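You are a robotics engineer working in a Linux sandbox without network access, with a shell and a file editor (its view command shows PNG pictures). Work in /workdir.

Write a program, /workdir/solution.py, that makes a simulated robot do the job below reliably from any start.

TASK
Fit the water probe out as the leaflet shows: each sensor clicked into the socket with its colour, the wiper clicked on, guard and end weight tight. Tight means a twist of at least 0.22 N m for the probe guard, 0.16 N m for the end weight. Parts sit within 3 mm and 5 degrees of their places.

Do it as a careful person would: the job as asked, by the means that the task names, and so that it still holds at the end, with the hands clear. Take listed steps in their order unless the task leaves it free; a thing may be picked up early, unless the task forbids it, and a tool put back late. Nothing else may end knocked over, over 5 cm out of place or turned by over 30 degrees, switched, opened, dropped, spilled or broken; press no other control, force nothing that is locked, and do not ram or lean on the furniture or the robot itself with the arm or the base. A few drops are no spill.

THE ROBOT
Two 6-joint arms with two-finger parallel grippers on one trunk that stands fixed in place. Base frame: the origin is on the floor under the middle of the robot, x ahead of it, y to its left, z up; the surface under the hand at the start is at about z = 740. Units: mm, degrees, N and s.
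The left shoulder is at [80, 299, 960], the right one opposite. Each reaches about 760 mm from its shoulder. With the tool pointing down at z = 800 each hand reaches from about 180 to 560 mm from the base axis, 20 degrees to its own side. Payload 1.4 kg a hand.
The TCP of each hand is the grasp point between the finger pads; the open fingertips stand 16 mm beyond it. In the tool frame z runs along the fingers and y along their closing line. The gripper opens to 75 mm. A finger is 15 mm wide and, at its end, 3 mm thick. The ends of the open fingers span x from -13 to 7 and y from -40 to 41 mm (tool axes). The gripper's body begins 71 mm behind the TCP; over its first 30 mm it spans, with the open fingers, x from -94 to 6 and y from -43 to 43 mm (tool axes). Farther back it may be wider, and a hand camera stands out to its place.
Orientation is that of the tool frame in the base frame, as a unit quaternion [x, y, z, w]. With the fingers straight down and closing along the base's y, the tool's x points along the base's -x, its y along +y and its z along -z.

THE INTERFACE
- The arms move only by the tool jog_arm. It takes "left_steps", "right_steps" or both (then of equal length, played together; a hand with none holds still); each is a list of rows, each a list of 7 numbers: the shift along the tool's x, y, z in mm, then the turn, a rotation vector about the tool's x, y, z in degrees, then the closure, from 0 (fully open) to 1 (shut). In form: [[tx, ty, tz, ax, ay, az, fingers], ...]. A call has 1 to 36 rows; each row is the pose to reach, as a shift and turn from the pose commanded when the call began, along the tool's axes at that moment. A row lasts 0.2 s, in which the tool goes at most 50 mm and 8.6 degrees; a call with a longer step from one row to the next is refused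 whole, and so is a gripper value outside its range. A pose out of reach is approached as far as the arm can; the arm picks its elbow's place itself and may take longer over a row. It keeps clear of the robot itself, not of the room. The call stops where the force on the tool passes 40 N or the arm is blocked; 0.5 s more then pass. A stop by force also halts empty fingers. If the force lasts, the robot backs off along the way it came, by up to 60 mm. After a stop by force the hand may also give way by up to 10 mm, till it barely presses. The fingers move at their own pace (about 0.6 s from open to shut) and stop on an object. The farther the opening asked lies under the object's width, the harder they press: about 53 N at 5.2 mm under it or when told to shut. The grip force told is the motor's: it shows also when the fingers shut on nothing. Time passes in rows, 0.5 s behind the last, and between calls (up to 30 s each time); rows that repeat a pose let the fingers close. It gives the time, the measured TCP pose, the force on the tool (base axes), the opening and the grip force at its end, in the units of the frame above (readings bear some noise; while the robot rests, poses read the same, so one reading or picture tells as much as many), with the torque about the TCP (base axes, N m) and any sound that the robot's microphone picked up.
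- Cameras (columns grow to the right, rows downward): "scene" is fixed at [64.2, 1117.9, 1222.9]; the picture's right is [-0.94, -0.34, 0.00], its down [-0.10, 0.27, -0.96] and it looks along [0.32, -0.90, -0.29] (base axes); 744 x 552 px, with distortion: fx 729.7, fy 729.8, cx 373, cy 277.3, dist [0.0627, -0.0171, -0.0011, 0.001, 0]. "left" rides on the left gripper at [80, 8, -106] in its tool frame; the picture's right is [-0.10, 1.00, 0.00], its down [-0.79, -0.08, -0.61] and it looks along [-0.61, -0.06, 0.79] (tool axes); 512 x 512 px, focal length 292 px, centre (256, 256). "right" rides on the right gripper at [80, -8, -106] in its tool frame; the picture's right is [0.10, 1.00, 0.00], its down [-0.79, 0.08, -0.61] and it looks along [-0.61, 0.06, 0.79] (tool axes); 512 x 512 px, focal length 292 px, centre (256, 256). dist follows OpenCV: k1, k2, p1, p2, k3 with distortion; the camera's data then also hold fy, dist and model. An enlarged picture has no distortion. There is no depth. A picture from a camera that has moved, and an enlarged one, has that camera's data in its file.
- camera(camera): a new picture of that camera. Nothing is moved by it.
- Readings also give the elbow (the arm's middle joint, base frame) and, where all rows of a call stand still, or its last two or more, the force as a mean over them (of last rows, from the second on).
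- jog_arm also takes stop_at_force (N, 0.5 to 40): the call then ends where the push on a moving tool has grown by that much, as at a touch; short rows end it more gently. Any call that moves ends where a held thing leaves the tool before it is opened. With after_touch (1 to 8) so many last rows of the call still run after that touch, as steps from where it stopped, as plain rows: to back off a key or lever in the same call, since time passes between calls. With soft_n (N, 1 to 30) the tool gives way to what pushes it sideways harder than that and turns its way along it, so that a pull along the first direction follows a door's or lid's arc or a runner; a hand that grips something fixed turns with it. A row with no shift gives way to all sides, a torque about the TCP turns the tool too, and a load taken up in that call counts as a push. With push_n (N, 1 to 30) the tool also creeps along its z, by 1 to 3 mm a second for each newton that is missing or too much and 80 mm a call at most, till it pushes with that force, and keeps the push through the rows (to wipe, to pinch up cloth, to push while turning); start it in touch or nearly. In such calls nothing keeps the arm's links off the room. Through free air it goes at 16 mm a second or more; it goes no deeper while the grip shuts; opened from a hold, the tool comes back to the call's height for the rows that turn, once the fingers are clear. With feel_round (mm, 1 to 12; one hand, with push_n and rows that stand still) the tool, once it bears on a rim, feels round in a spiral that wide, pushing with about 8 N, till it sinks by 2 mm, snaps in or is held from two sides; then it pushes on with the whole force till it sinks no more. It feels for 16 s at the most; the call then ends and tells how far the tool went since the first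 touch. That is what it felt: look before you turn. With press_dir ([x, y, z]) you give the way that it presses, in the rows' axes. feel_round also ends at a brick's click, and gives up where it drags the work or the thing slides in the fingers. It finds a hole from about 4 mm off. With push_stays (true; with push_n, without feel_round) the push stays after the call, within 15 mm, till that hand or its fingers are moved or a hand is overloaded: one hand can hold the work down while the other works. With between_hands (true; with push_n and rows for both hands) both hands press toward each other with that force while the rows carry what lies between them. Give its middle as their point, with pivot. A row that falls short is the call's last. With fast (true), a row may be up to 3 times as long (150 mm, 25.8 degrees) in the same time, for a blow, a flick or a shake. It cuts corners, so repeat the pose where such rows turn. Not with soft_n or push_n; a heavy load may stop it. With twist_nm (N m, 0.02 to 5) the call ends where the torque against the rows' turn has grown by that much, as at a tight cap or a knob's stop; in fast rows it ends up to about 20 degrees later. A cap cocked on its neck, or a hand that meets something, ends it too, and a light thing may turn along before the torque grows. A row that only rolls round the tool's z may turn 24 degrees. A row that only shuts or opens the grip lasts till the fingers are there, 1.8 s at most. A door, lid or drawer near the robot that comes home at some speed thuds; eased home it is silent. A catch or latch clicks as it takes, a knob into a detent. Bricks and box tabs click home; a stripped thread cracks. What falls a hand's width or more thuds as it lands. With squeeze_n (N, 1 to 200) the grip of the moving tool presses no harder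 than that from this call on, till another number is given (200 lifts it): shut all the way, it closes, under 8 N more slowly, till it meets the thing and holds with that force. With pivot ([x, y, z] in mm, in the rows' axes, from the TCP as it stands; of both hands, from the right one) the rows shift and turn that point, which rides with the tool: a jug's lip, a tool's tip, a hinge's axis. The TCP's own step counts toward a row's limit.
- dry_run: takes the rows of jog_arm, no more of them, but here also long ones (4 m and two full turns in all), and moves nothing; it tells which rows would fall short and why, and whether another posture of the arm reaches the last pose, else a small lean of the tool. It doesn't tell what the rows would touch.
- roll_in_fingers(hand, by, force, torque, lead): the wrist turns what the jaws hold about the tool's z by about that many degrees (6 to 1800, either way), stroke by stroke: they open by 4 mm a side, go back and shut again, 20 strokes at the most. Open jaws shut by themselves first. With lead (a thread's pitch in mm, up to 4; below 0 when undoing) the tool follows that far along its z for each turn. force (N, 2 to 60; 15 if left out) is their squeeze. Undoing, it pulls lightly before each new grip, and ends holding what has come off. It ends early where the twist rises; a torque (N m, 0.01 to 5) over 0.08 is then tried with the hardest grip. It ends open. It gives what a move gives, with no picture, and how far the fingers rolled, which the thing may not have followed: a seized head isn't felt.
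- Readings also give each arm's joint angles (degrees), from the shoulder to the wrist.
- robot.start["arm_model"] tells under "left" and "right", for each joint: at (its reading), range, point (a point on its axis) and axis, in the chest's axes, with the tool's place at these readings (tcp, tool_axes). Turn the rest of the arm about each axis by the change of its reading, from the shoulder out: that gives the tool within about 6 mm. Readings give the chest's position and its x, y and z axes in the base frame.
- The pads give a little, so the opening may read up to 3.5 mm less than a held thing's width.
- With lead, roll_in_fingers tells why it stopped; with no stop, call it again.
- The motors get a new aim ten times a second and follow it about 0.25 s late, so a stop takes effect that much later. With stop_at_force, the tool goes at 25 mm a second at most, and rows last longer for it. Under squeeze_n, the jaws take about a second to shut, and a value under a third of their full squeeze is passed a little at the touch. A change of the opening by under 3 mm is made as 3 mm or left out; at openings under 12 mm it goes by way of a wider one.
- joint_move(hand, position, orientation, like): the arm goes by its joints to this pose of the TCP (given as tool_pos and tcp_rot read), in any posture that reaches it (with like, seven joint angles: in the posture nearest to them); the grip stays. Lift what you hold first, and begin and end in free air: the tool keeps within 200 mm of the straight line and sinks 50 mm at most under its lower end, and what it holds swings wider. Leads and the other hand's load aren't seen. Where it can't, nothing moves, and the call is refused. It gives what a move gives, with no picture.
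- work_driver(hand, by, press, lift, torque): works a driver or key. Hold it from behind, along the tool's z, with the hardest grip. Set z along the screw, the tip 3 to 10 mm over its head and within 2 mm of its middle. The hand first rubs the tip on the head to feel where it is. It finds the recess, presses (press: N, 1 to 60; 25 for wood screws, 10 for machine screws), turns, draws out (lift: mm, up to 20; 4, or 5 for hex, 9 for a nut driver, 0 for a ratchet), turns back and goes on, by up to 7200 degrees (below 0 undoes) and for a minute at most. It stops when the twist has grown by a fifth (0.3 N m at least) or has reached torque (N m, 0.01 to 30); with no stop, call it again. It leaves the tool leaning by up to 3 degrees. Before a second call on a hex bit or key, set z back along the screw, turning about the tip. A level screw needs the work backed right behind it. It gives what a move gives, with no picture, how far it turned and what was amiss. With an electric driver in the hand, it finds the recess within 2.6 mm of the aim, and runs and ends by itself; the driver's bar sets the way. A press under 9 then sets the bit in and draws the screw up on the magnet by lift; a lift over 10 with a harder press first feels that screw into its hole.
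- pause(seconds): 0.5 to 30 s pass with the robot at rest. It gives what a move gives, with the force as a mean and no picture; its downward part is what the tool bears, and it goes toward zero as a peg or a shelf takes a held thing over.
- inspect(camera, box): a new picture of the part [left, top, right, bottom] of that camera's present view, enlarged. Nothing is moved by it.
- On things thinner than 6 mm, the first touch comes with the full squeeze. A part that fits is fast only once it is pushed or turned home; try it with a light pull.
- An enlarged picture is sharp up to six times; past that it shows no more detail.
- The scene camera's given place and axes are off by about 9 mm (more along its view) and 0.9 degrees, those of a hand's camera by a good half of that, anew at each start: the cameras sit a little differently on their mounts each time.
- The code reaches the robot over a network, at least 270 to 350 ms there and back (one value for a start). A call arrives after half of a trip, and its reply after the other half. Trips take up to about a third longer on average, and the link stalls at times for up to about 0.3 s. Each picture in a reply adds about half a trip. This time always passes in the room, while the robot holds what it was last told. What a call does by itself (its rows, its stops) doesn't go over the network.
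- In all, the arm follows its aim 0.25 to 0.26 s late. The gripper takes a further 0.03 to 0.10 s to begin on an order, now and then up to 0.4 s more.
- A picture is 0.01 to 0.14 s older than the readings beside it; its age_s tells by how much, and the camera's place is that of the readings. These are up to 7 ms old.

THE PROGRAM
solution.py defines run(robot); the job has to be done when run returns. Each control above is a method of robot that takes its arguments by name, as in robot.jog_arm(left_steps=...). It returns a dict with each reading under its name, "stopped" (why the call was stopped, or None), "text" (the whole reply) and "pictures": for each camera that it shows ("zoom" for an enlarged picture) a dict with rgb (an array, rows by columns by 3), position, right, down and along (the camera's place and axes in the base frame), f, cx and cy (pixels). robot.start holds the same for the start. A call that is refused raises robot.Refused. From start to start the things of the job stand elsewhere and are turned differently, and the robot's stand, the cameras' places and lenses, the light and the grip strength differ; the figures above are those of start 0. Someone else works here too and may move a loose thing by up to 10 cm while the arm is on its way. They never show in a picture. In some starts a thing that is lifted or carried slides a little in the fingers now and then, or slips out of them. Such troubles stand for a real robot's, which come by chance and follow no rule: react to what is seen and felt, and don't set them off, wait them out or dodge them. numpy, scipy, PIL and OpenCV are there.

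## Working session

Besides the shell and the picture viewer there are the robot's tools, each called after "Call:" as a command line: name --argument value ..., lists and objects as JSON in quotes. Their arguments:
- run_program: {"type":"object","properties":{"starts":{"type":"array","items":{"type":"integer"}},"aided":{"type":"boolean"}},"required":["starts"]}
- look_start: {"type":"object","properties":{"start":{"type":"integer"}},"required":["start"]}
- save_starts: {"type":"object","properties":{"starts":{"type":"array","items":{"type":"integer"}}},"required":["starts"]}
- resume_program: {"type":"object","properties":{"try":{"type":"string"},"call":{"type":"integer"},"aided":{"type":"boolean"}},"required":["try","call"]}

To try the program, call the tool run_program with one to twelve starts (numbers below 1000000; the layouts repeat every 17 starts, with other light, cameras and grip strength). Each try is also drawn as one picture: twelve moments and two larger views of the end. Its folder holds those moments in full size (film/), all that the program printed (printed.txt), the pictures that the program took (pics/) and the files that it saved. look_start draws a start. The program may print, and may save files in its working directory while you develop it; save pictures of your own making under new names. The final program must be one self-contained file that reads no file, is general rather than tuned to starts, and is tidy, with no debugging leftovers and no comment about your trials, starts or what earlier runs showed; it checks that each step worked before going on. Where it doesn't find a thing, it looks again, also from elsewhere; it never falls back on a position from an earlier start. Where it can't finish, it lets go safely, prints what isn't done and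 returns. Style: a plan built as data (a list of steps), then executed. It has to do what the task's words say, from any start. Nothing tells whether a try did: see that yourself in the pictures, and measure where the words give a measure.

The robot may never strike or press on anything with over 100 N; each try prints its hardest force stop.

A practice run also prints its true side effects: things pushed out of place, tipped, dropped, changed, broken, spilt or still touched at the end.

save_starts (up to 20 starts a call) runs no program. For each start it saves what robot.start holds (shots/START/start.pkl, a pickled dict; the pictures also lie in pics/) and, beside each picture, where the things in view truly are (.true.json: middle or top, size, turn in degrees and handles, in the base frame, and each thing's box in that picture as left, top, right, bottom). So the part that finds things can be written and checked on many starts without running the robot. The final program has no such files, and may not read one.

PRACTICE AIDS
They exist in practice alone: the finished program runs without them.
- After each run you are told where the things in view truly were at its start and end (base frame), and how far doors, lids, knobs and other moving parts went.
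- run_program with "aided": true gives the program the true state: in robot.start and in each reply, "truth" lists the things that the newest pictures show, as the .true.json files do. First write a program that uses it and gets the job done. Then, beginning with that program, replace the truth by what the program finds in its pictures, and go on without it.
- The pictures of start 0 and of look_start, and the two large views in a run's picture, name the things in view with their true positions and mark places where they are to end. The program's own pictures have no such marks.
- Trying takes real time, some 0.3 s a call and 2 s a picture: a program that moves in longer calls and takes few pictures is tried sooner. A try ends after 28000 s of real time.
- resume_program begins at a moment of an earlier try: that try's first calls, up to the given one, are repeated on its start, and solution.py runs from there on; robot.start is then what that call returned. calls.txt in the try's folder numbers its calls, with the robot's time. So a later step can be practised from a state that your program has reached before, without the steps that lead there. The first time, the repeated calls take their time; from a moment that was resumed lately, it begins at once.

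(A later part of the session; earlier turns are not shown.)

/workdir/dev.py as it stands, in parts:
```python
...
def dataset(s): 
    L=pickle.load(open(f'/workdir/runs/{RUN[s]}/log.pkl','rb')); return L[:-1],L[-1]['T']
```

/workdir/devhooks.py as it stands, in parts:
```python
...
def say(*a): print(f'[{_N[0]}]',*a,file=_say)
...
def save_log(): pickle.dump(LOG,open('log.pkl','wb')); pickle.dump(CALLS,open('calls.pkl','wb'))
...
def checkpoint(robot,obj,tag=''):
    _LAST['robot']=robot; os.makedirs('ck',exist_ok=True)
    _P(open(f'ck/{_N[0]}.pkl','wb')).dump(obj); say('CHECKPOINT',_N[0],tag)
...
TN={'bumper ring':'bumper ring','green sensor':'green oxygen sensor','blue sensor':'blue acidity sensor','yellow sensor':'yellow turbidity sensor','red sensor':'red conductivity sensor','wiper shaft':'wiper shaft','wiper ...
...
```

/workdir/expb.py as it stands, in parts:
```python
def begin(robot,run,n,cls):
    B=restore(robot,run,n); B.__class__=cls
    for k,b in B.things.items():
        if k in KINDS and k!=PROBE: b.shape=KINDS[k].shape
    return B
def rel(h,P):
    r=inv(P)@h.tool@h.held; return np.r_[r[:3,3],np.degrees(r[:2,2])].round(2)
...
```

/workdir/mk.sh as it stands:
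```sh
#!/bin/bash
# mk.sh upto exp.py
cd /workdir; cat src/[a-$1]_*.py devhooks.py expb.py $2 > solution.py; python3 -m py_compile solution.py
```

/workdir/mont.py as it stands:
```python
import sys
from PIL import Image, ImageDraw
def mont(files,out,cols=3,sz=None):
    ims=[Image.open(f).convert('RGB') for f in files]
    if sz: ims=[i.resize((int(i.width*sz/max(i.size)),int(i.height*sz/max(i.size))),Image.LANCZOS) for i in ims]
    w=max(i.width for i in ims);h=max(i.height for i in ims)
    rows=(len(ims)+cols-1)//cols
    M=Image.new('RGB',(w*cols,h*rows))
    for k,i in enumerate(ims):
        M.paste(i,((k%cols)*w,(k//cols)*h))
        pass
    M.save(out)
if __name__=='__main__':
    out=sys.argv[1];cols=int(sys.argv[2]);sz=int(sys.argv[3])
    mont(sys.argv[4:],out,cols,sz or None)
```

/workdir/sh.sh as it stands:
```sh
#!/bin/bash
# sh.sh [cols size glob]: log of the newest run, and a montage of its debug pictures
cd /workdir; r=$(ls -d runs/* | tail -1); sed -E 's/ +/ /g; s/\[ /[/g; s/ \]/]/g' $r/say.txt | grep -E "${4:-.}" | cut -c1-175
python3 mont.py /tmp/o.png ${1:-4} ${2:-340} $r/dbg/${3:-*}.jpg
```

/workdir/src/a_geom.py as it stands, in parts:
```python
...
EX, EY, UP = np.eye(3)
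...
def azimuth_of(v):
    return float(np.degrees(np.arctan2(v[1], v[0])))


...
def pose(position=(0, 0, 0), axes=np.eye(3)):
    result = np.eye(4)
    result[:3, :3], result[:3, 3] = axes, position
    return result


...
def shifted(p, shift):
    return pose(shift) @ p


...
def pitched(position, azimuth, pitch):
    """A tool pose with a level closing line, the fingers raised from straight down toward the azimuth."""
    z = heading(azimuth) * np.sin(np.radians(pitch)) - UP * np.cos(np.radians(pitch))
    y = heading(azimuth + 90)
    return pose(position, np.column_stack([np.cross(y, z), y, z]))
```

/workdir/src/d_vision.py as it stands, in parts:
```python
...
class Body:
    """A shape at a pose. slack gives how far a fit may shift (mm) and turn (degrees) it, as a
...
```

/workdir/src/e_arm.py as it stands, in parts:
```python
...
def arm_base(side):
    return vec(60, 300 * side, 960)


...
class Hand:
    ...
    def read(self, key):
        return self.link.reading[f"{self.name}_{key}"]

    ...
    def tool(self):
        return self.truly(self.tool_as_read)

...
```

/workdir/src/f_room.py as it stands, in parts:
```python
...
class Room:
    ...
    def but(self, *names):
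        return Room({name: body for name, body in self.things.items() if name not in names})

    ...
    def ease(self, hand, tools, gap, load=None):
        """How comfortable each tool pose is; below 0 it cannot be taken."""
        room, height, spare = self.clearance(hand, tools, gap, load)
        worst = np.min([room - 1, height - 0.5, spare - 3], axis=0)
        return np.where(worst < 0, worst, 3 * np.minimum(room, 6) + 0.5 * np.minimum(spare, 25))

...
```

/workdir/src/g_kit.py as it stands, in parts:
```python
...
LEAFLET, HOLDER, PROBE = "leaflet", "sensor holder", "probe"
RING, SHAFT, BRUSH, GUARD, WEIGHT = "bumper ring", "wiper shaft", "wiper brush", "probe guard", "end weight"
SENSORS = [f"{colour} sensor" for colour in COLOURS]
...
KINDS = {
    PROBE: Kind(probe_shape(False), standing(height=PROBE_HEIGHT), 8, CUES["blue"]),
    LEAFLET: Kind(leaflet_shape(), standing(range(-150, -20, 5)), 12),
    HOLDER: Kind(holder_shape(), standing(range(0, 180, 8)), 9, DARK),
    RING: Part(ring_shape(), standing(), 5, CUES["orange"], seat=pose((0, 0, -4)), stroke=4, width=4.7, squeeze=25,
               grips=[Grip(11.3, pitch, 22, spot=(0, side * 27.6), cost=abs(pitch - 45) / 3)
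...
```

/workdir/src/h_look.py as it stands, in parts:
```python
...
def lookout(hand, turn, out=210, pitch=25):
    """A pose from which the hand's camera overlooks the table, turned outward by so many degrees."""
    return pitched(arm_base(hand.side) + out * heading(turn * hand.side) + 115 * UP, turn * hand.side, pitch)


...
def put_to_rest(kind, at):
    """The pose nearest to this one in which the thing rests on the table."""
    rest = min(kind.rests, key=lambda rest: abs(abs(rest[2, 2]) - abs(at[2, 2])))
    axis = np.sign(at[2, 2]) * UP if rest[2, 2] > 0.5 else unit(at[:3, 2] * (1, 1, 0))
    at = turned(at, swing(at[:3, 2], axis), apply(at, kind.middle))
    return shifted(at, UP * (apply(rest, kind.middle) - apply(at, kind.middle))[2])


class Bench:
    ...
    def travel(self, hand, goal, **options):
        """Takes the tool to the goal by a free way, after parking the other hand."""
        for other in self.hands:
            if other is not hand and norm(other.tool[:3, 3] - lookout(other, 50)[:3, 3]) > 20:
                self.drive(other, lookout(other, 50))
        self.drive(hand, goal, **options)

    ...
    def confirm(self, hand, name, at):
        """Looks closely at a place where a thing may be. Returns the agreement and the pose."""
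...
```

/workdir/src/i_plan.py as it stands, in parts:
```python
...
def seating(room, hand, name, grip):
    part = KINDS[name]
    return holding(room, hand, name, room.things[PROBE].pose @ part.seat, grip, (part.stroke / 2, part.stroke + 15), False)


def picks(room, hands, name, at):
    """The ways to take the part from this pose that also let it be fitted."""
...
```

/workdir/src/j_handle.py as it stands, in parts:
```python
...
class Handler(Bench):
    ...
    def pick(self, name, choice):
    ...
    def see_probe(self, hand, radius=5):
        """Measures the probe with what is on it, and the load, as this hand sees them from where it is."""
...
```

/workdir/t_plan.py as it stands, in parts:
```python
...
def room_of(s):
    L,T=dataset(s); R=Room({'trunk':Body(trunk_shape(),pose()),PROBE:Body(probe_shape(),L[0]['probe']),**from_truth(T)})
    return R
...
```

```bash
cd /workdir && cat src/f_room.py src/g_kit.py src/h_look.py src/i_plan.py src/j_handle.py
```

```text
# ------------------------------------------------------------------ moving among the things

SAFE = 16.0


def hand_balls(gap):
    """Balls (x, y, z, radius) in the tool frame that cover the fingers, the gripper and its camera."""
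    balls = []
    for z in (16, 10, 3, -4, -12, -22, -34, -48, -62):
        depth, thickness = 13 + 0.87 * (16 - z), np.interp(-z, (-16, 9, 62), (2.8, 6.8, 28))
        balls += [(x, side * (gap / 2 + y), z, 0) for x in np.linspace(6, 6 - depth, 3 + int(depth / 30))
                  for y in (0, thickness) for side in (-1, 1)]
    balls += [(x, y, z, 8) for x in np.linspace(2, -90, 5) for y in np.linspace(-42, 42, 5) for z in (-68, -98)]
    balls += [(x, 0, -132 + 0.2 * x, 13) for x in (10, 30, 50)]
    return np.array(balls + [(84, 0, -111, 25), (-44, 0, -130, 42), (-44, 0, -166, 46)], float)


def trunk_shape():
    """The robot's own platform with the feet of its arms."""
    shape = Shape().solid(box((-150, 175), (-460, 460), (810, 893)))
    return shape.solid(Tube(60, 893, 1060, (60, 300))).solid(Tube(60, 893, 1060, (60, -300)))


class Room:
    """What stands where, by name."""

    def __init__(self, things):
        self.things = things

    def others(self, *names):
        return [body for name, body in self.things.items() if name not in names]

    def but(self, *names):
        return Room({name: body for name, body in self.things.items() if name not in names})

    def plus(self, name, body):
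        return Room({**self.things, name: body})

    def screened(self, point, eyes):
        """For each eye, whether something stands in or close to its line of sight to the point."""
        return np.any([body.shape.hides(apply(inv(body.pose), point), apply(inv(body.pose), eyes), 5)
                       for body in self.things.values()], axis=0)

    def clearance(self, hand, tools, gap, load=None):
        """For each tool pose: how far arm, hand and load (points in the tool frame) keep from the things,
        how far from the table, and the joints' spare degrees."""
        tools = np.reshape(tools, (-1, 4, 4))
        spare, (_, elbow, joint, wrist) = arm_posture(hand.side, tools, hand.offsets)
        balls = hand_balls(gap)
        if load is not None:
            balls = np.vstack([balls, np.column_stack([load, np.zeros(len(load))])])
        arm = np.stack([(wrist + joint) / 2, *(joint + share * (elbow - joint) for share in (0, 0.2, 0.4, 0.6))], axis=1)
        points = np.hstack([balls[:, :3] @ tools[:, :3, :3].transpose(0, 2, 1) + tools[:, None, :3, 3], arm])
        radii = np.r_[balls[:, 3], np.full(arm.shape[1], 46)]
        room = np.full(points.shape[:2], 99.0)
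        for body in self.things.values():
            skin = apply(body.pose, body.shape.skin())
            near = ((points > skin.min(0) - 80) & (points < skin.max(0) + 80)).all(2) & (spare > 0)[:, None]
            if near.any():
                room[near] = np.minimum(room[near], body.shape.distance(apply(inv(body.pose), points[near])))
        return (room - radii).min(1), (points[..., 2] - radii).min(1) - TABLE, spare

    def ease(self, hand, tools, gap, load=None):
        """How comfortable each tool pose is; below 0 it cannot be taken."""
        room, height, spare = self.clearance(hand, tools, gap, load)
        worst = np.min([room - 1, height - 0.5, spare - 3], axis=0)
        return np.where(worst < 0, worst, 3 * np.minimum(room, 6) + 0.5 * np.minimum(spare, 25))

    def route(self, hand, goal, gap, load=None):
        """Poses that lead the tool to the goal in straight, free lines, or None."""
        ends = [hand.tool, goal]
        nodes = ends + [shifted(end, lift * UP - back * unit((end[:3, 3] - arm_base(hand.side)) * (1, 1, 0)))
                        for end in ends for lift, back in ((30, 0), (70, 0), (130, 0), (20, 60), (80, 80), (160, 90))]
        nodes += [pitched(arm_base(hand.side) + out * heading(azimuth) + rise * UP, azimuth, pitch)
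                  for azimuth in range(-60, 61, 30) for out, rise, pitch in ((300, -30, 20), (320, 110, 50))]
        room, height, spare = self.clearance(hand, nodes, gap, load)
        room = np.minimum(np.minimum(room, height), SAFE)
        usable = (room > room[:2].min() - 0.5) & (spare > 3)
        usable[:2] = True
        length = np.array([[norm(a[:3, 3] - b[:3, 3]) + 2 * norm(rotvec_of(a @ inv(b))) + 20 for b in nodes]
                           for a in nodes]) * np.outer(usable, usable)
        checked = set()
        while True:
            before = dijkstra(length, indices=1, return_predecessors=True)[1]
            chain = [0]
            while chain[-1] > 1 or len(chain) == 1:
                chain.append(before[chain[-1]])
            if chain[-1] < 0:
                return None
            for a, b in set(zip(chain, chain[1:])) - checked:
                path = line_of(nodes[a], nodes[b], 8, 3)
                ways = np.linalg.norm(np.array(path)[:, None, :3, 3] - np.array(nodes)[[a, b], :3, 3], axis=2)
                needed = np.minimum((room[[a, b]] + 0.2 * (ways - 40).clip(0)).min(1) - 1.5, SAFE - 1.5)
                free, above, slack_left = self.clearance(hand, path, gap, load)
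                if (np.minimum(free, above) < needed).any() or slack_left.min() < min(2, spare[a] - 1, spare[b] - 1):
                    length[a, b] = length[b, a] = 0
                checked.add((a, b))
            if all(length[a, b] for a, b in zip(chain, chain[1:])):
                return [nodes[k] for k in chain[1:]]


# ------------------------------------------------------------------ the things and how they are handled

LEAFLET, HOLDER, PROBE = "leaflet", "sensor holder", "probe"
RING, SHAFT, BRUSH, GUARD, WEIGHT = "bumper ring", "wiper shaft", "wiper brush", "probe guard", "end weight"
SENSORS = [f"{colour} sensor" for colour in COLOURS]


def standing(azimuths=(0,), height=0):
    return [upright(UP * (TABLE + height), azimuth) for azimuth in azimuths]


def lying(radius, length, step):
    return [pointing(UP * (TABLE + radius) - length / 2 * heading(azimuth), heading(azimuth))
            for azimuth in range(0, 180, step)]


class Grip:
    """A way to hold a part: its point at this height, over the spot (x, y), lies between the pads, depth beyond
    the TCP. The fingers are raised by pitch from pointing down its axis. cost ranks the grips."""

    def __init__(self, height, pitch, opening, depth=11.5, azimuth=0, spot=(0, 0), cost=0):
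        self.tool = pitched(vec(*spot, height), azimuth, pitch) @ pose((-1, 0, -depth))
        self.opening, self.cost = opening, cost


class Kind:
    """A kind of thing. rests are its poses on the table, which a search tries every grain (mm) by the outline
    of its cue."""

    def __init__(self, shape, rests, grain, cue=None):
        self.shape, self.rests, self.grain, self.cue = shape, rests, grain, cue
        self.middle = (shape.skin().min(0) + shape.skin().max(0)) / 2


class Part(Kind):
    """A thing to be fitted. seat is its place on the probe, which it goes into from stroke (mm) higher.
    It can be fitted with any of its grips, and carried with those of carries too. A round part may be
    held and seated at any turn about its axis."""

    def __init__(self, *kind, seat, stroke, width, grips, carries=(), squeeze=200, is_round=True):
        super().__init__(*kind)
        self.seat, self.stroke, self.width, self.squeeze = seat, stroke, width, squeeze
        self.grips, self.carries = grips, [*grips, *carries]
        self.spins = [upright((0, 0, 0), spin) for spin in (range(0, 360, 10) if is_round else [0])]


def rod(shape, length, cue, socket, height):
    return Part(shape, lying(6, length, 10), 4, cue, seat=pose((*socket, -12)), stroke=12, width=12,
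                grips=[Grip(height, pitch, 25, 8, cost=abs(pitch - 48) / 3) for pitch in (48, 40, 58)])


KINDS = {
    PROBE: Kind(probe_shape(False), standing(height=PROBE_HEIGHT), 8, CUES["blue"]),
    LEAFLET: Kind(leaflet_shape(), standing(range(-150, -20, 5)), 12),
    HOLDER: Kind(holder_shape(), standing(range(0, 180, 8)), 9, DARK),
    RING: Part(ring_shape(), standing(), 5, CUES["orange"], seat=pose((0, 0, -4)), stroke=4, width=4.7, squeeze=25,
               grips=[Grip(11.3, pitch, 22, spot=(0, side * 27.6), cost=abs(pitch - 45) / 3)
                      for pitch in (45, 50, 35) for side in (-1, 1)]),
    **{name: rod(sensor_shape(colour), 78, CUES[colour], SOCKETS[colour], 66) for name, colour in zip(SENSORS, COLOURS)},
    SHAFT: rod(shaft_shape(), 102, None, (0, 0), 90),
    BRUSH: Part(brush_shape(), [], 3, None, seat=upright((0, 0, 67.3), 180), stroke=8, width=14, is_round=False,
                grips=[Grip(23, pitch, 34, 11, azimuth, cost=abs(wrap(2 * azimuth)) / 20)
                       for pitch in (48, 58) for azimuth in (0, -15, 15, -30, 30, 180)]
                + [Grip(23, pitch, 46, 11, azimuth, spot=(7, 0), cost=5) for pitch in (48, 58) for azimuth in (-90, 90)]),
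    GUARD: Part(guard_shape(), lying(29, 132, 12) + standing(), 8, DARK, seat=pose((0, 0, -14)), stroke=110, width=58,
                grips=[Grip(height, pitch, 75, 4, cost=abs(pitch - 80) / 4 + height / 20)
                       for height in (15, 114) for pitch in (60, 70, 80, 90, 100)],
                carries=[Grip(height, pitch, 75, 4, cost=abs(height - 80) / 8) for height in (15, 114)
                         for pitch in (-130, -110, -90, -70, -50, 50, 115, 130)]),
    WEIGHT: Part(weight_shape(), standing(), 4, None, seat=pose((0, 0, 109.4)), stroke=8, width=55,
                 grips=[Grip(17, pitch, 75, cost=abs(pitch - 47) / 3) for pitch in (47, 50, 40)],
                 carries=[Grip(17, pitch, 75) for pitch in (30, 15, 0)]),
}


# ------------------------------------------------------------------ finding the things

class Trouble(Exception):
    """A step did not work out."""


def lookout(hand, turn, out=210, pitch=25):
    """A pose from which the hand's camera overlooks the table, turned outward by so many degrees."""
    return pitched(arm_base(hand.side) + out * heading(turn * hand.side) + 115 * UP, turn * hand.side, pitch)


def around(body, margin=0):
    skin = apply(body.pose, body.shape.skin())
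    return np.vstack([skin + margin * way for way in (*np.eye(3), *-np.eye(3))])


def reversed_end_for_end(at, middle):
    return turned(at, 180 * at[:3, 0], apply(at, middle))


def put_to_rest(kind, at):
    """The pose nearest to this one in which the thing rests on the table."""
    rest = min(kind.rests, key=lambda rest: abs(abs(rest[2, 2]) - abs(at[2, 2])))
    axis = np.sign(at[2, 2]) * UP if rest[2, 2] > 0.5 else unit(at[:3, 2] * (1, 1, 0))
    at = turned(at, swing(at[:3, 2], axis), apply(at, kind.middle))
    return shifted(at, UP * (apply(rest, kind.middle) - apply(at, kind.middle))[2])


class Bench:
    """The two hands and what they know of the bench."""

    def __init__(self, robot):
        self.link, self.room = Link(robot), Room({"trunk": Body(trunk_shape(), pose())})
        self.hands, self.things = self.link.hands, self.room.things

    def travel(self, hand, goal, **options):
        """Takes the tool to the goal by a free way, after parking the other hand."""
        for other in self.hands:
            if other is not hand and norm(other.tool[:3, 3] - lookout(other, 50)[:3, 3]) > 20:
                self.drive(other, lookout(other, 50))
        self.drive(hand, goal, **options)

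    def drive(self, hand, goal, **options):
        load = None if hand.load is None else apply(hand.held, KINDS[hand.load].shape.skin())
        for _ in range(3):
            route = self.room.route(hand, goal, max(hand.gap, 75 * (1 - hand.closure)), load)
            if route is None:
                raise Trouble(f"the {hand.name} hand finds no free way")
            if not hand.go(*route, **options):
                return
        raise Trouble(f"the {hand.name} arm is held up")

    def overviews(self):
        """Pictures of the table from one lookout after another."""
        left, right = self.hands
        for hand, *place in ((left, -35), (left, 0), (right, -35), (right, 0), (right, -25, 370, 33),
                             (left, -25, 370, 33), (left, 35), (left, 10, 370, 33), (right, 10, 370, 33),
                             (right, 30), (right, -55, 330, 33), (left, -55, 330, 33)):
            self.travel(hand, lookout(hand, *place))
            yield hand, hand.wide_view()

    def sight_probe(self, hand, radius, depths=(0,)):
        """Looks at the probe, which also shows how the hand truly points."""
        probe = self.things[PROBE]
        seen = Body(probe.shape, probe.pose, slack(radius, radius / 6))
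        view = hand.view(around(Body(KINDS[PROBE].shape, probe.pose), radius / 2))
        view.blockers += self.room.others(PROBE)
        score = settle(view, seen, radius, depths=depths)
        dump("probe", view, [seen]); say("probe", round(score, 2), seen.pose[:3, 3])  # DEV
        if score > 0.6:
            probe.pose = self.link.reconcile(hand, seen.pose)
            say("offsets", hand.offsets, probe.pose[:3, 3], azimuth_of(probe.pose[:3, 0]))  # DEV
        return score > 0.6

    def find_probe(self):
        kind, shape = KINDS[PROBE], probe_shape()
        for hand, wide in self.overviews():
            for score, at in scan(wide, kind.shape, kind.rests, (450, 100), 600, kind.grain, kind.cue):
                if score < 0.25:
                    break
                body = Body(kind.shape, at, slack(25, 4))
                view = hand.view(around(body, 25))
                settle(view, body, 25, depths=(-45, -30, -15, 0, 15, 30, 45))
                trials = [Body(shape, body.pose @ upright((0, 0, 0), turn), slack(4, 5)) for turn in range(0, 360, 8)]
                body = max(trials, key=lambda trial: view.agreement(trial, within=1.2)[0])
                score = settle(view, body, 4)
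                dump("find", view, [body]); say("find probe", round(score, 2), body.pose[:3, 3])  # DEV
                if score > 0.7:
                    self.things[PROBE] = Body(shape, self.link.reconcile(hand, body.pose))
                    return
        raise Trouble("the probe is not to be seen")

    def get_bearings(self):
        """Finds the probe, and by it and by the fingers how each hand and its camera truly sit."""
        for hand in self.hands:
            for turn in (0, 25, -25, 50):
                self.drive(hand, lookout(hand, turn))
                if hand.measure_mount() > 0.6:
                    break
        self.find_probe()
        for hand in self.hands:
            for turn, pitch, back in ((0, 25, 200), (-35, 55, 30), (0, 40, 40), (35, 55, 30)):
                top = self.things[PROBE].pose[:3, 3]
                azimuth = azimuth_of(top - arm_base(hand.side)) + turn
                poses = [pitched(top + 90 * UP - (back + more) * heading(azimuth), azimuth, pitch - more / 8)
                         for more in range(0, 200, 20)]
                easy = self.room.ease(hand, poses, 75) > 22
                if easy.any():
                    self.travel(hand, poses[easy.argmax()])
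                    self.sight_probe(hand, 12 if len(hand.sightings) > 1 else 40, (-20, 0, 20))

    def confirm(self, hand, name, at):
        """Looks closely at a place where a thing may be. Returns the agreement and the pose."""
        kind = KINDS[name]
        view = hand.view(around(Body(kind.shape, at), 2 * kind.grain))
        view.blockers += self.room.others(name)
        ways = [at, reversed_end_for_end(at, kind.middle)] if at[2, 2] < 0.5 else [at]
        trials = []
        for way in ways:
            body = Body(kind.shape, way, slack((10, 10, 6), (1, 1, 8)))
            settle(view, body, 2.5 * kind.grain, depths=(-10, 0, 10))
            share, count = view.agreement(body)
            whole = len(view.outline(body, whole=True)[0])
            trials.append((share * min(1, 1.6 * count / max(whole, 1)), body))
        score, body = max(trials, key=lambda trial: trial[0])
        dump(name.split()[-1], view, [body]); keep("confirm", view, name=name, at=at, pose=body.pose, score=score, tool=hand.tool) if 0 else None  # DEV
        say("confirm", name, [round(t[0], 2) for t in trials], apply(body.pose, kind.middle), azimuth_of(body.pose[:3, 2 if at[2, 2] < .5 else 0]))  # DEV
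        return score, body.pose

    def search(self, names):
        """Looks over the table till these things are found."""
        for name in names:
            self.things.pop(name, None)
        for hand, wide in self.overviews():
            keep("wide", wide, tool=hand.tool, probe=self.things[PROBE].pose)  # DEV
            for name in (name for name in names if name not in self.things):
                kind = KINDS[name]
                wide.blockers[1:] = self.room.others()
                for score, at in scan(wide, kind.shape, kind.rests, self.things[PROBE].pose[:3, 3], 480,
                                      kind.grain, kind.cue):
                    say("scan", name, round(score, 2), apply(at, kind.middle))  # DEV
                    if score > 0.3:
                        score, at = self.confirm(hand, name, at)
                        if score > 0.6:
                            self.things[name] = Body(kind.shape, put_to_rest(kind, at))
                            break
            if all(name in self.things for name in names):
                return


# ------------------------------------------------------------------ choosing hands and grips

class Choice:
    """A hand, a grip and the tool pose that takes it, with how comfortable that is."""

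    def __init__(self, ease, hand, grip, tool):
        self.ease, self.hand, self.grip, self.tool = ease, hand, grip, tool


def backed(tools, back, lift):
    """Tool poses drawn back along the level part of the fingers, and lifted."""
    tools = np.array(tools)
    tools[..., :3, 3] += lift * UP - back * tools[..., :3, 2] * (1, 1, 0)
    return tools


def best_of(choices):
    return max((choice for choice in choices if choice.ease > 0), key=lambda choice: choice.ease, default=None)


def holding(room, hand, name, at, grip, lifts=(30, 60), in_sight=True):
    """The best way for this hand to hold the part with this grip at a pose, and to go up from there.
    The arm is stiffest where the fingers point straight away from its base."""
    part, room = KINDS[name], room.but(name)
    tools = np.array([at @ spin @ grip.tool for spin in part.spins])
    tools = tools[(arm_posture(hand.side, tools, hand.offsets)[0] > 3) & (abs(tools[:, 2, 1]) < 0.3)]
    if not len(tools):
        return Choice(-99, hand, grip, None)
    ease = room.plus(name, Body(part.shape, at)).ease(hand, tools, grip.opening)
    for lift in lifts:
        free = ease > 0
        if free.any():
            ease[free] = np.minimum(ease[free], room.ease(hand, backed(tools[free], 0, lift), grip.opening))
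    ease *= 1 - abs(tools[:, 2, 1]) - 0.3 * abs(tools[:, :3, 1] @ unit((at[:3, 3] - arm_base(hand.side)) * (1, 1, 0)))
    if in_sight:
        eyes = backed(tools, 25, 25) @ vec(80, 8 * hand.side, -106, 1)
        ease *= np.where(room.screened(apply(at, part.middle) + 4 * UP, eyes[:, :3]), 0.3, 1)
    return Choice(ease.max(), hand, grip, tools[ease.argmax()])


def seating(room, hand, name, grip):
    part = KINDS[name]
    return holding(room, hand, name, room.things[PROBE].pose @ part.seat, grip, (part.stroke / 2, part.stroke + 15), False)


def picks(room, hands, name, at):
    """The ways to take the part from this pose that also let it be fitted."""
    for hand in hands:
        for grip in KINDS[name].grips:
            choice = holding(room, hand, name, at, grip)
            if choice.ease > 0:
                choice.ease = min(choice.ease, seating(room, hand, name, grip).ease) * (1 - grip.cost / 30)
                yield choice


# ------------------------------------------------------------------ picking up and bringing to the probe

class Handler(Bench):
    """Picks parts up and carries them."""

    fitted = ()

    def reach(self, hand, goal, within=0.8, tries=3, **options):
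        """A short move, repeated for what the joints' friction leaves undone."""
        stopped = hand.go(goal, stride=12, **options)
        for _ in range(tries - 1):
            if stopped or norm(hand.tool[:3, 3] - goal[:3, 3]) < within:
                break
            stopped = hand.go(goal, **options)
        return stopped

    def look_at(self, hand, name, radius):
        """Measures a thing anew within radius (mm) of its place. Returns whether it is there."""
        thing = self.things[name]
        view = hand.view(around(thing, radius / 2))
        view.blockers += self.room.others(name)
        seen = Body(thing.shape, thing.pose, slack(radius / 2, (1.5, 1.5, radius / 2)))
        score = settle(view, seen, radius, depths=(-radius / 2, 0, radius / 2))
        dump(name.replace(" ", "_"), view, [seen]); say("look", name, round(score, 2), seen.pose[:3, 3], (seen.pose - thing.pose)[:3, 3], rotvec_of(seen.pose @ inv(thing.pose)))  # DEV
        if score > 0.55:
            thing.pose = seen.pose
        return score > 0.55

    def look_at_load(self, hand, radius=3, view=None):
        """Measures how the load sits in the fingers. Returns whether it is there."""
        part, tool = KINDS[hand.load], hand.tool
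        seen = Body(part.shape, tool @ hand.held)
        if view is None:
            view = hand.view(around(seen))
            view.blockers += self.room.others()
        lever = np.eye(6)
        lever[:3, 3:] = np.radians(np.cross(np.eye(3), seen.pose[:3, 3] - tool[:3, 3]).T)
        seen.slack = lever @ slack((radius / 3, 0.3, radius / 3), (0.8, radius, 0.8), tool[:3, :3]) @ lever.T
        score = settle(view, seen, radius)
        dump("load", view, [seen]); say("load", round(score, 2), (inv(tool) @ seen.pose - hand.held)[:3, 3], rotvec_of(inv(tool) @ seen.pose @ inv(hand.held)))  # DEV
        if score > 0.5:
            hand.held = inv(tool) @ seen.pose
        return score > 0.5

    def pick(self, name, choice):
        hand, grip, part = choice.hand, choice.grip, KINDS[name]
        hand.closure = 1 - grip.opening / 75
        for radius, back, lift in ((25, 45, 60), (6, 25, 15)):
            stands = [backed(choice.tool, share * back, lift + more) for more in (0, 15, 40) for share in (1, 0.5, 0)]
            self.travel(hand, stands[(self.room.ease(hand, stands, grip.opening) > 12).argmax()])
            before = self.things[name].pose
            if not self.look_at(hand, name, radius):
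                raise Trouble(f"the {name} is not where it was")
            choice = holding(self.room, hand, name, self.things[name].pose, grip)
        self.reach(hand, choice.tool)
        hand.set_gap(0, squeeze_n=part.squeeze)
        say("gripped", hand.gap, (inv(choice.tool) @ hand.tool)[:3, 3])  # DEV
        miss = (inv(hand.tool) @ choice.tool)[:3, 3] * (1, 0, 1)
        hand.load, hand.held = name, shifted(inv(choice.tool) @ self.things.pop(name).pose, miss)
        hand.go(shifted(hand.tool, 40 * UP), stride=10)
        self.look_at_load(hand)

    def see_probe(self, hand, radius=5):
        """Measures the probe with what is on it, and the load, as this hand sees them from where it is."""
        probe, load = self.things[PROBE], [Body(KINDS[hand.load].shape, hand.tool @ hand.held)] if hand.load else []
        whole = Group((probe.shape, pose()), *((KINDS[name].shape, KINDS[name].seat) for name in self.fitted))
        seen = Body(whole, probe.pose, slack(radius, 0.4))
        top = max([0] + [KINDS[name].seat[2, 3] + 2 * KINDS[name].middle[2] for name in self.fitted])
        face = [28 * heading(azimuth) + z * UP for azimuth in range(0, 360, 45) for z in (-25, top)]
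        view = hand.view(np.vstack([apply(probe.pose, face), *(around(body) for body in load)]))
        view.blockers += self.room.others(PROBE, *self.fitted)
        score = settle(view, seen, radius, load)
        dump("socket", view, [seen, *load]); say("see probe", round(score, 2), (seen.pose - probe.pose)[:3, 3], rotvec_of(seen.pose @ inv(probe.pose)))  # DEV
        if load:
            view.blockers.append(seen)
            self.look_at_load(hand, view=view)
        return seen.pose

    def tool_for(self, hand, at):
        """The tool pose, turned least from the present one, that brings the load to this pose."""
        now = hand.tool @ hand.held
        if len(KINDS[hand.load].spins) > 1:
            at = pose(at[:3, 3], rotation(swing(now[:3, 2], at[:3, 2])) @ now[:3, :3])
        return at @ inv(hand.held)
```

```bash
cd /workdir && cat exp10.py exp12.py dev.py t_plan.py; ls runs | tr '\n' ' '
```

```text
def begin(robot,run,n,cls):
    B=restore(robot,run,n); B.__class__=cls
    for k,b in B.things.items():
        if k in KINDS and k!=PROBE: b.shape=KINDS[k].shape
    return B
def run(robot):
    B=begin(robot,'013_start17',26,Handler)
    try:
        B.things.update(from_truth(pickle.load(open('/workdir/runs/013_start17/log.pkl','rb'))[-1]['T']))
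        c=best_of(picks(B.room,B.hands,RING,B.things[RING].pose)); h=c.hand
        B.pick(RING,c)
        s=seating(B.room,h,RING,c.grip)
        B.travel(h,shifted(s.tool,45*UP))
        B.look_at_load(h); P=B.see_probe(h)
        B.reach(h,B.tool_for(h,P@pose((0,0,5))))
        B.look_at_load(h); P=B.see_probe(h)
        checkpoint(robot,B)
        for z in (2,-1,-3,-4.5):
            h.go(B.tool_for(h,P@pose((0,0,z))),stride=2); say(z,(inv(P)@h.tool@h.held)[:3,3],h.force)
        B.look_at_load(h,3)
        h.set_gap(14,squeeze_n=200); h.go(backed(h.tool,0,25)); 
        B.things[RING]=Body(KINDS[RING].shape,P@pose((0,0,-15))); h.load=None
        B.look_at(h,RING,16); say((inv(P)@B.things[RING].pose)[:3,3])
        checkpoint(robot,B)
    except Exception: say(traceback.format_exc())
    save_log()
def push(B,h,P,top=40):
        line=h.tool; h.aim=h.tool
        for f in range(4,top+1,4):
            miss=np.r_[(line[:3,3]-h.tool[:3,3])*(1,1,0),rotvec_of(line@inv(h.tool))]
            st=h.move(nudged(h.aim,give(h.side,line,-4*UP)),stride=2,turn=1); say('push',f,rel(h,P),miss,h.force,h.read('wrist_torque'),heard(B))
            if st or heard(B) or norm(miss[:3])>7: break
        B.look_at_load(h,6)
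        h.move(nudged(h.aim,give(h.side,line,f*UP)),stride=4); say('back',rel(h,P),h.force)
        say('seen',rel(h,B.see_probe(h)@KINDS[h.load].seat))
def done(B,h):
    n=h.load; B.things[n]=Body(KINDS[n].shape,B.things[PROBE].pose@KINDS[n].seat); h.load=None; B.fitted+=(n,)
def run(robot):
    B=begin(robot,'016_start17',53,Handler); B.fitted=(RING,)
    try:
      for k,n in enumerate((SHAFT,BRUSH)):
        c=best_of(picks(B.room,B.hands,n,B.things[n].pose)); h=c.hand; part=KINDS[n]
        B.pick(n,c)
        s=seating(B.room,h,n,c.grip); say('seating',h.name,azimuth_of(s.tool[:3,2]),part.grips.index(c.grip))
        B.travel(h,shifted(s.tool,(part.stroke+25)*UP))
        P=B.see_probe(h)@part.seat
        for z in (7,5,4,4):
            h.go(B.tool_for(h,P@pose((0,0,part.stroke+z))))
            P=B.see_probe(h)@part.seat; e=rel(h,P); say('rel',e)
            if norm(e[:2])<1.2: break
        h.go(B.tool_for(h,P@pose((0,0,1))),stride=2); say('down',rel(h,P),h.force)
        say('seen',rel(h,B.see_probe(h)@part.seat))
        push(B,h,P)
        h.aim=h.tool; h.set_gap(c.grip.opening); h.go(backed(h.tool,10,30)); done(B,h)
        B.see_probe(h)
        checkpoint(robot,B)
    except Exception: say(traceback.format_exc())
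    save_log()
import sys,json,pickle,glob,os
import numpy as np, cv2
from PIL import Image
np.set_printoptions(precision=2,suppress=True,linewidth=200)
def load_src(upto='z'):
    g={}
    for f in sorted(glob.glob('/workdir/src/*.py')):
        if os.path.basename(f)[0]<=upto: exec(compile(open(f).read(),f,'exec'),g)
    return {k:v for k,v in g.items() if not k.startswith('__')}
def load_start(s): return pickle.load(open(f'/workdir/shots/{s}/start.pkl','rb'))
def truth(s):
    th={}
    for c in ('scene','left','right'):
        for t in json.load(open(f'/workdir/shots/{s}/pics/000_{c}.true.json'))['things']: th[t['name']]=t
    return th
def load_pic(path):
    d=json.load(open(path[:-4]+'.json')); d['rgb']=np.array(Image.open(path).convert('RGB')); return d
def tile(ims,out,cols=3,sz=None):
    if sz: ims=[cv2.resize(i,None,fx=sz/max(i.shape[:2]),fy=sz/max(i.shape[:2]),interpolation=cv2.INTER_AREA) for i in ims]
    h=max(i.shape[0] for i in ims);w=max(i.shape[1] for i in ims);rows=(len(ims)+cols-1)//cols
    M=np.zeros((h*rows,w*cols,3),np.uint8)
    for k,i in enumerate(ims): M[(k//cols)*h:(k//cols)*h+i.shape[0],(k%cols)*w:(k%cols)*w+i.shape[1]]=i
    Image.fromarray(M).save(out)
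def bright(rgb,g=0.7): return (255*(rgb/255.)**g).astype(np.uint8)
def draw(view,bodies,scale=1,g=0.7,col=None):
    im=bright(view.rgb,g).copy()
    if scale!=1: im=cv2.resize(im,None,fx=scale,fy=scale,interpolation=cv2.INTER_CUBIC)
    cols=[(255,0,255),(0,255,255),(255,255,0),(255,128,0),(0,255,0),(255,255,255),(255,0,0)]
    for k,b in enumerate(bodies):
        _,px,n,_=view.outline(b,bodies)
        for p in (px+0.5)*scale-0.5: cv2.circle(im,(int(p[0]*8+.5),int(p[1]*8+.5)),6,cols[k%7],-1,cv2.LINE_AA,3)
    return im
def as_view(V,e):
    P=e['pose']; return V(dict(rgb=e['rgb'],f=e['f'],cx=e['centre'][0]+.5,cy=e['centre'][1]+.5,position=P[:3,3],right=P[:3,0],down=P[:3,1],along=P[:3,2]))
def lastrun(): return sorted(glob.glob('/workdir/runs/*'))[-1]
def load_ck(run,n=None,g=None):
    fs=sorted(glob.glob(f'/workdir/runs/{run}/ck/*.pkl'),key=lambda f:int(os.path.basename(f)[:-4]))
    f=fs[-1] if n is None else f'/workdir/runs/{run}/ck/{n}.pkl'
    class U(pickle.Unpickler):
        def persistent_load(self,p): return None if p=='robot' else g[p[2:]]
    return U(open(f,'rb')).load()
TN={'bumper ring':'bumper ring','green sensor':'green oxygen sensor','blue sensor':'blue acidity sensor','yellow sensor':'yellow turbidity sensor','red sensor':'red conductivity sensor','wiper shaft':'wiper shaft','wiper brush':'wiper brush','probe guard':'probe guard','end weight':'end weight','sensor holder':'sensor holder','leaflet':'probe leaflet'}
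RUN={0:'013_start17',3:'013_start20',**{k:f'013_start{k}' for k in (1,2,4,5,6,7,8)},**{k:f'014_start{k}' for k in range(9,17)}}
def dataset(s): 
    L=pickle.load(open(f'/workdir/runs/{RUN[s]}/log.pkl','rb')); return L[:-1],L[-1]['T']
from dev import *
import time
G=load_src('i'); exec(open('devhooks.py').read().split("TN=")[1].join(["TN=",""]),G); globals().update(G)
class H:
    def __init__(s,side): s.side=side; s.offsets=np.array([0,.3,.5,1.5,1.5,2,0,0]); s.name='LR'[side<0]
hands=[H(1),H(-1)]
LF={0:(806,-15,-101)}
def room_of(s):
    L,T=dataset(s); R=Room({'trunk':Body(trunk_shape(),pose()),PROBE:Body(probe_shape(),L[0]['probe']),**from_truth(T)})
    return R
if __name__=='__main__':
  for s in range(17):
    R=room_of(s); out=[]; t0=time.time()
    for n in (RING,*sorted(SENSORS,key=lambda n:-norm((R.things[PROBE].pose@KINDS[n].seat)[:3,3]-arm_base(1))),SHAFT,BRUSH,GUARD,WEIGHT):
        c=best_of(picks(R,hands,n,R.things[n].pose))
        out.append(n.split()[n not in SENSORS][:3]+':'+(f'{c.hand.name}{KINDS[n].grips.index(c.grip)}/{c.ease:.0f}' if c else '--'))
        R.things[n]=Body(KINDS[n].shape,R.things[PROBE].pose@KINDS[n].seat)
    print(s,*out,round(time.time()-t0,1))
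002_start0 003_start0 004_start7 005_start0 005_start7 006_start0 007_start0 008_start0 009_start0 009_start1 009_start10 009_start14 009_start2 009_start3 010_start0 010_start14 010_start3 011_start0 011_start14 011_start22 011_start27 011_start3 011_start32 012_start0 013_start1 013_start17 013_start2 013_start20 013_start4 013_start5 013_start6 013_start7 013_start8 014_start10 014_start11 014_start12 014_start13 014_start14 014_start15 014_start16 014_start9 015_start17 016_start17 017_start17 018_start17 019_start17 020_start17 021_start17 022_start17 
```

View /workdir/start0/pics/000_scene.png

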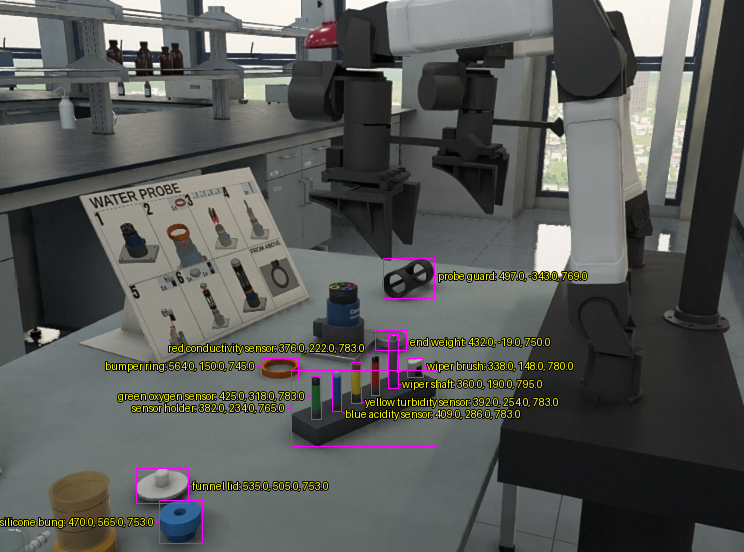

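```bash
cd /workdir && python3 - <<'E'
import re
s=open('src/g_kit.py').read()
s=s.replace('''seat=pose((0, 0, -4)), stroke=4, width=4.7''','''seat=pose((0, 0, -25)), stroke=25, width=4.7''')
open('src/g_kit.py','w').write(s)
E
cat > t_sweep.py <<'E'
from t_plan import *
for s in (0,1,2,6,10,14):
    R=room_of(s); P=R.things[PROBE].pose
    for n in (RING,*SENSORS,SHAFT,BRUSH): R.things[n]=Body(KINDS[n].shape,P@KINDS[n].seat)
    R.things[GUARD]=Body(KINDS[GUARD].shape,P@KINDS[GUARD].seat)
    print(s,P[:3,3])
    for h in hands:
        base=azimuth_of(P[:3,3]-arm_base(h.side))
        for H,p in ((1,60),(1,70),(100,30),(100,45),(100,60),(100,75),(100,90),(126,45)):
            az=np.arange(-120,121,5)
            T=[pitched(P[:3,3]+H*UP,base+a,p)@pose((-1,0,-4)) for a in az]
            e=R.but(WEIGHT).ease(h,T,75); ok=az[e>10]
            print('  ',h.name,H,p,(ok.min(),ok.max(),len(ok)) if len(ok) else None,end=';')
        print()
E
python3 t_sweep.py | sed 's/np.int64//g'; grep -n "truth\|twist\|turn" runs/022_start17/printed.txt | head; python3 -c "
from dev import *
L,T=dataset(0); print(T['probe guard']); print(T['end weight']); print([k for k in T])"
```

```text
0 [516.46   5.76 850.  ]
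   L 1 60 None;   L 1 70 None;   L 100 30 ((-35), (35), 15);   L 100 45 ((-60), (60), 25);   L 100 60 ((-65), (65), 27);   L 100 75 ((-70), (70), 29);   L 100 90 ((-55), (55), 23);   L 126 45 ((-55), (55), 23);
   R 1 60 None;   R 1 70 None;   R 100 30 ((-30), (30), 13);   R 100 45 ((-60), (60), 25);   R 100 60 ((-65), (65), 27);   R 100 75 ((-70), (70), 29);   R 100 90 ((-55), (55), 23);   R 126 45 ((-55), (55), 23);
1 [511.94 -91.24 850.  ]
   L 1 60 None;   L 1 70 None;   L 100 30 None;   L 100 45 ((-35), (35), 15);   L 100 60 ((-55), (55), 23);   L 100 75 ((-65), (65), 27);   L 100 90 ((-55), (55), 23);   L 126 45 ((-30), (30), 13);
   R 1 60 None;   R 1 70 None;   R 100 30 ((-65), (65), 27);   R 100 45 ((-70), (70), 29);   R 100 60 ((-75), (75), 31);   R 100 75 ((-70), (70), 29);   R 100 90 ((-55), (55), 23);   R 126 45 ((-70), (70), 29);
2 [559.37   8.83 850.  ]
   L 1 60 None;   L 1 70 None;   L 100 30 None;   L 100 45 ((-45), (45), 19);   L 100 60 ((-60), (60), 25);   L 100 75 ((-65), (65), 27);   L 100 90 ((-55), (55), 23);   L 126 45 ((-40), (40), 17);
   R 1 60 None;   R 1 70 None;   R 100 30 None;   R 100 45 ((-40), (40), 17);   R 100 60 ((-55), (55), 23);   R 100 75 ((-65), (65), 27);   R 100 90 ((-55), (55), 23);   R 126 45 ((-35), (35), 15);
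6 [550.68 -38.05 850.  ]
   L 1 60 None;   L 1 70 None;   L 100 30 None;   L 100 45 ((-40), (40), 17);   L 100 60 ((-55), (55), 23);   L 100 75 ((-65), (65), 27);   L 100 90 ((-55), (55), 23);   L 126 45 ((-30), (30), 13);
   R 1 60 None;   R 1 70 None;   R 100 30 ((-20), (20), 9);   R 100 45 ((-55), (55), 23);   R 100 60 ((-65), (65), 27);   R 100 75 ((-70), (70), 29);   R 100 90 ((-55), (55), 23);   R 126 45 ((-50), (50), 21);
10 [420.92 304.65 850.  ]
   L 1 60 None;   L 1 70 None;   L 100 30 ((-95), (95), 39);   L 100 45 ((-85), (85), 35);   L 100 60 ((-80), (80), 33);   L 100 75 ((-70), (70), 26);   L 100 90 ((-45), (45), 6);   L 126 45 ((-80), (80), 33);
   R 1 60 None;   R 1 70 None;   R 100 30 None;   R 100 45 None;   R 100 60 None;   R 100 75 ((-35), (35), 15);   R 100 90 ((-45), (45), 19);   R 126 45 None;
14 [427.75 367.48 850.  ]
   L 1 60 None;   L 1 70 None;   L 100 30 ((-95), (95), 39);   L 100 45 ((-85), (85), 35);   L 100 60 ((-80), (80), 33);   L 100 75 ((-70), (70), 29);   L 100 90 ((-45), (45), 8);   L 126 45 ((-80), (80), 33);
   R 1 60 None;   R 1 70 None;   R 100 30 None;   R 100 45 None;   R 100 60 None;   R 100 75 None;   R 100 90 ((-15), (15), 7);   R 126 45 None;
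{'name': 'probe guard', 'centre': [498.0, -343.0, 769.0], 'size': [58.0, 58.0, 132.0], 'yaw': -101.0, 'tilt': 90, 'foot_top_z': [740.0, 798.0]}
{'name': 'end weight', 'centre': [432.0, -19.0, 750.0], 'size': [56.0, 56.0, 21.0], 'yaw': 49.0, 'tilt': 0, 'foot_top_z': [740.0, 761.0]}
['bumper ring', 'green oxygen sensor', 'blue acidity sensor', 'yellow turbidity sensor', 'red conductivity sensor', 'wiper shaft', 'wiper brush', 'probe guard', 'end weight', 'sensor holder', 'funnel lid', 'silicone bung', 'filter funnel']
```

```bash
cd /workdir && cat > exp13.py <<'E'
def tr(B,n):
    t=_LAST.get('truth',{}).get(TN[n]); return t and (t['centre'],t['yaw'],t['tilt'],t['foot_top_z'])
def run(robot):
    B=begin(robot,'022_start17',110,Handler)
    try:
        B.things[RING].pose=B.things[PROBE].pose@KINDS[RING].seat
        n=GUARD; part=KINDS[n]
        # which end is which
        for h in B.hands[1:]:
            B.travel(h,lookout(h,0))
            say(B.confirm(h,n,B.things[n].pose)[0]); sc,at=B.confirm(h,n,B.things[n].pose); B.things[n].pose=put_to_rest(part,at)
        cs=sorted(picks(B.room,B.hands,n,B.things[n].pose),key=lambda c:-c.ease)
        say([(c.hand.name,part.grips.index(c.grip),round(c.ease)) for c in cs])
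        c=cs[0]; h=c.hand
        B.pick(n,c)
        checkpoint(robot,B)
        s=seating(B.room,h,n,c.grip); say('seating',h.name,azimuth_of(s.tool[:3,2]),part.grips.index(c.grip))
        B.travel(h,shifted(s.tool,(part.stroke+20)*UP))
        P=B.see_probe(h)@part.seat; say('rel',rel(h,P),tr(B,n))
        checkpoint(robot,B)
    except Exception: say(traceback.format_exc())
    save_log()
E
./mk.sh j exp13.py
```

```text
(no output)
```

Call:
resume_program --try "022_start17" --call 110 --aided true

```text
start 17: the program ran to its end; ended at 198 s after 14 calls; force stops 0; side effects: wj guard is still touched; picture: runs/023_start17/film.png
truly, at the start (base frame, mm): bumper ring middle [564.0, 150.0, 745.0], turned 98.0 degrees; green oxygen sensor middle [425.0, 318.0, 783.0], turned -117.0 degrees; blue acidity sensor middle [409.0, 286.0, 783.0], turned -117.0 degrees; yellow turbidity sensor middle [392.0, 254.0, 783.0], turned -117.0 degrees; red conductivity sensor middle [376.0, 222.0, 783.0], turned -117.0 degrees; wiper shaft middle [360.0, 190.0, 795.0], turned -117.0 degrees; wiper brush middle [338.0, 148.0, 780.0], turned -117.0 degrees; probe guard middle [498.0, -343.0, 769.0], turned -101.0 degrees; end weight middle [432.0, -19.0, 750.0], turned 49.0 degrees; sensor holder middle [382.0, 234.0, 765.0], turned -117.0 degrees; funnel lid middle [535.0, 505.0, 753.0], turned -90.0 degrees; silicone bung middle [470.0, 565.0, 753.0], turned -90.0 degrees
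truly, at the end (base frame, mm): bumper ring middle [510.0, 10.0, 830.0], turned 94.0 degrees; green oxygen sensor middle [425.0, 318.0, 783.0], turned -117.0 degrees; blue acidity sensor middle [409.0, 286.0, 783.0], turned -117.0 degrees; yellow turbidity sensor middle [393.0, 254.0, 783.0], turned -117.0 degrees; red conductivity sensor middle [376.0, 222.0, 783.0], turned -117.0 degrees; wiper shaft middle [510.0, 10.0, 889.0], turned -137.0 degrees; wiper brush middle [510.0, 3.0, 931.0], turned -93.0 degrees; probe guard middle [511.0, 9.0, 1032.0], turned -154.0 degrees; end weight middle [432.0, -19.0, 750.0], turned 49.0 degrees; probe leaflet middle [806.0, -15.0, 873.0], turned -101.0 degrees; sensor holder middle [383.0, 234.0, 765.0], turned -117.0 degrees
```

```bash
cd /workdir && ./sh.sh 4 340
```

```text
[111] r t175.7 [270.45 -299.1 1076.36] n14 err [0.45 0.9 1.36] [-0.11 -0.27 0.44] F[1.5, -1.7, 2.5] T[-0.01, 0.02, 0.04] gap 34.0/0.0 
[112] confirm probe guard [0.66, 0.62] [500.22 -347.23 765.44] -100.85250585164141
[112] 0.6610169491525424
[113] confirm probe guard [0.66, 0.64] [500.25 -347.2 765.45] -100.78975773580389
[113] [('right', 2, 21), ('right', 3, 18), ('right', 7, 17), ('right', 6, 15), ('right', 8, 15), ('right', 5, 13), ('right', 9, 11), ('right', 4, -80)]
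[114] r t182.5 [504.4 -308.62 831.58] n16 err [-2.79 -2.35 -1.19] [-0.29 0.37 0.03] F[-4.3, 0.6, 0.6] T[-0.03, 0.04, 0.02] gap 75.1/0.0 
[115] look probe guard 0.8 [513.34 -283.45 768.89] [0.73 -1.08 -0.11] [0.05 -0.01 -0.32]
[116] r t184.6 [510.67 -304.99 788.26] n2 err [1.88 -0.98 0.62] [-0.11 0.13 0.01] F[0.5, -0.9, 2.0] T[0.04, 0.05, 0.02] gap 75.1/0.0 
[117] look probe guard 0.82 [513.14 -281.69 768.78] [-0.2 1.76 -0.11] [-0.01 0. 0.33]
[118] r t186.6 [509.63 -298.64 773.21] n2 err [-0.32 -0.58 0.68] [0.19 -0.42 -0.2] F[-0.6, -0.8, 1.6] T[-0.04, 0.05, 0.05] gap 75.1/0.0 
[119] r t187.7 [510.13 -297.42 772.37] n1 err [0.18 0.64 -0.16] [0.3 -0.04 -0.] F[-3.8, -0.6, -0.2] T[0.0, -0.05, 0.04] gap 75.1/0.0 
[120] r t189.6 [510.63 -297.12 772.46] n2 err [0.68 0.94 -0.07] [0.32 0.12 0.02] F[2.9, -1.5, 1.4] T[-0.03, 0.01, 0.01] gap 57.4/52.9 {'squeeze_n': 200} 
[120] gripped 57.4 [1.02 0.49 0.26]
[121] r t191.2 [509.31 -297.02 809.] n4 err [-1.32 0.1 -3.46] [0.01 0.17 -0.06] F[-0.1, 0.2, -2.2] T[0.09, -0.04, -0.01] gap 57.4/53.1 
[122] load 0.8 [0.27 -0.08 -0.11] [0.07 -0.22 0.05]
[122] CHECKPOINT 122 
[122] seating right 29.771170408007336 2
[123] r t197.2 [512.69 2.38 983.14] n22 err [-0.5 -1.51 0.46] [-0.46 0.87 -0.25] F[-1.6, -0.6, 2.1] T[-0.07, 0.2, -0.03] gap 57.0/51.8 
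[124] see probe 0.78 [1.4 1.41 1.09] [0.08 0.07 0.05]
[124] load 0.69 [-0.38 0.08 1.3] [0.09 0.29 0.06]
[124] rel [-2.37 1.3 130.25 0.5 -0.91] ([511.0, 9.0, 1032.0], -154.0, 1, [965.0, 1099.0])
[124] CHECKPOINT 124 
```

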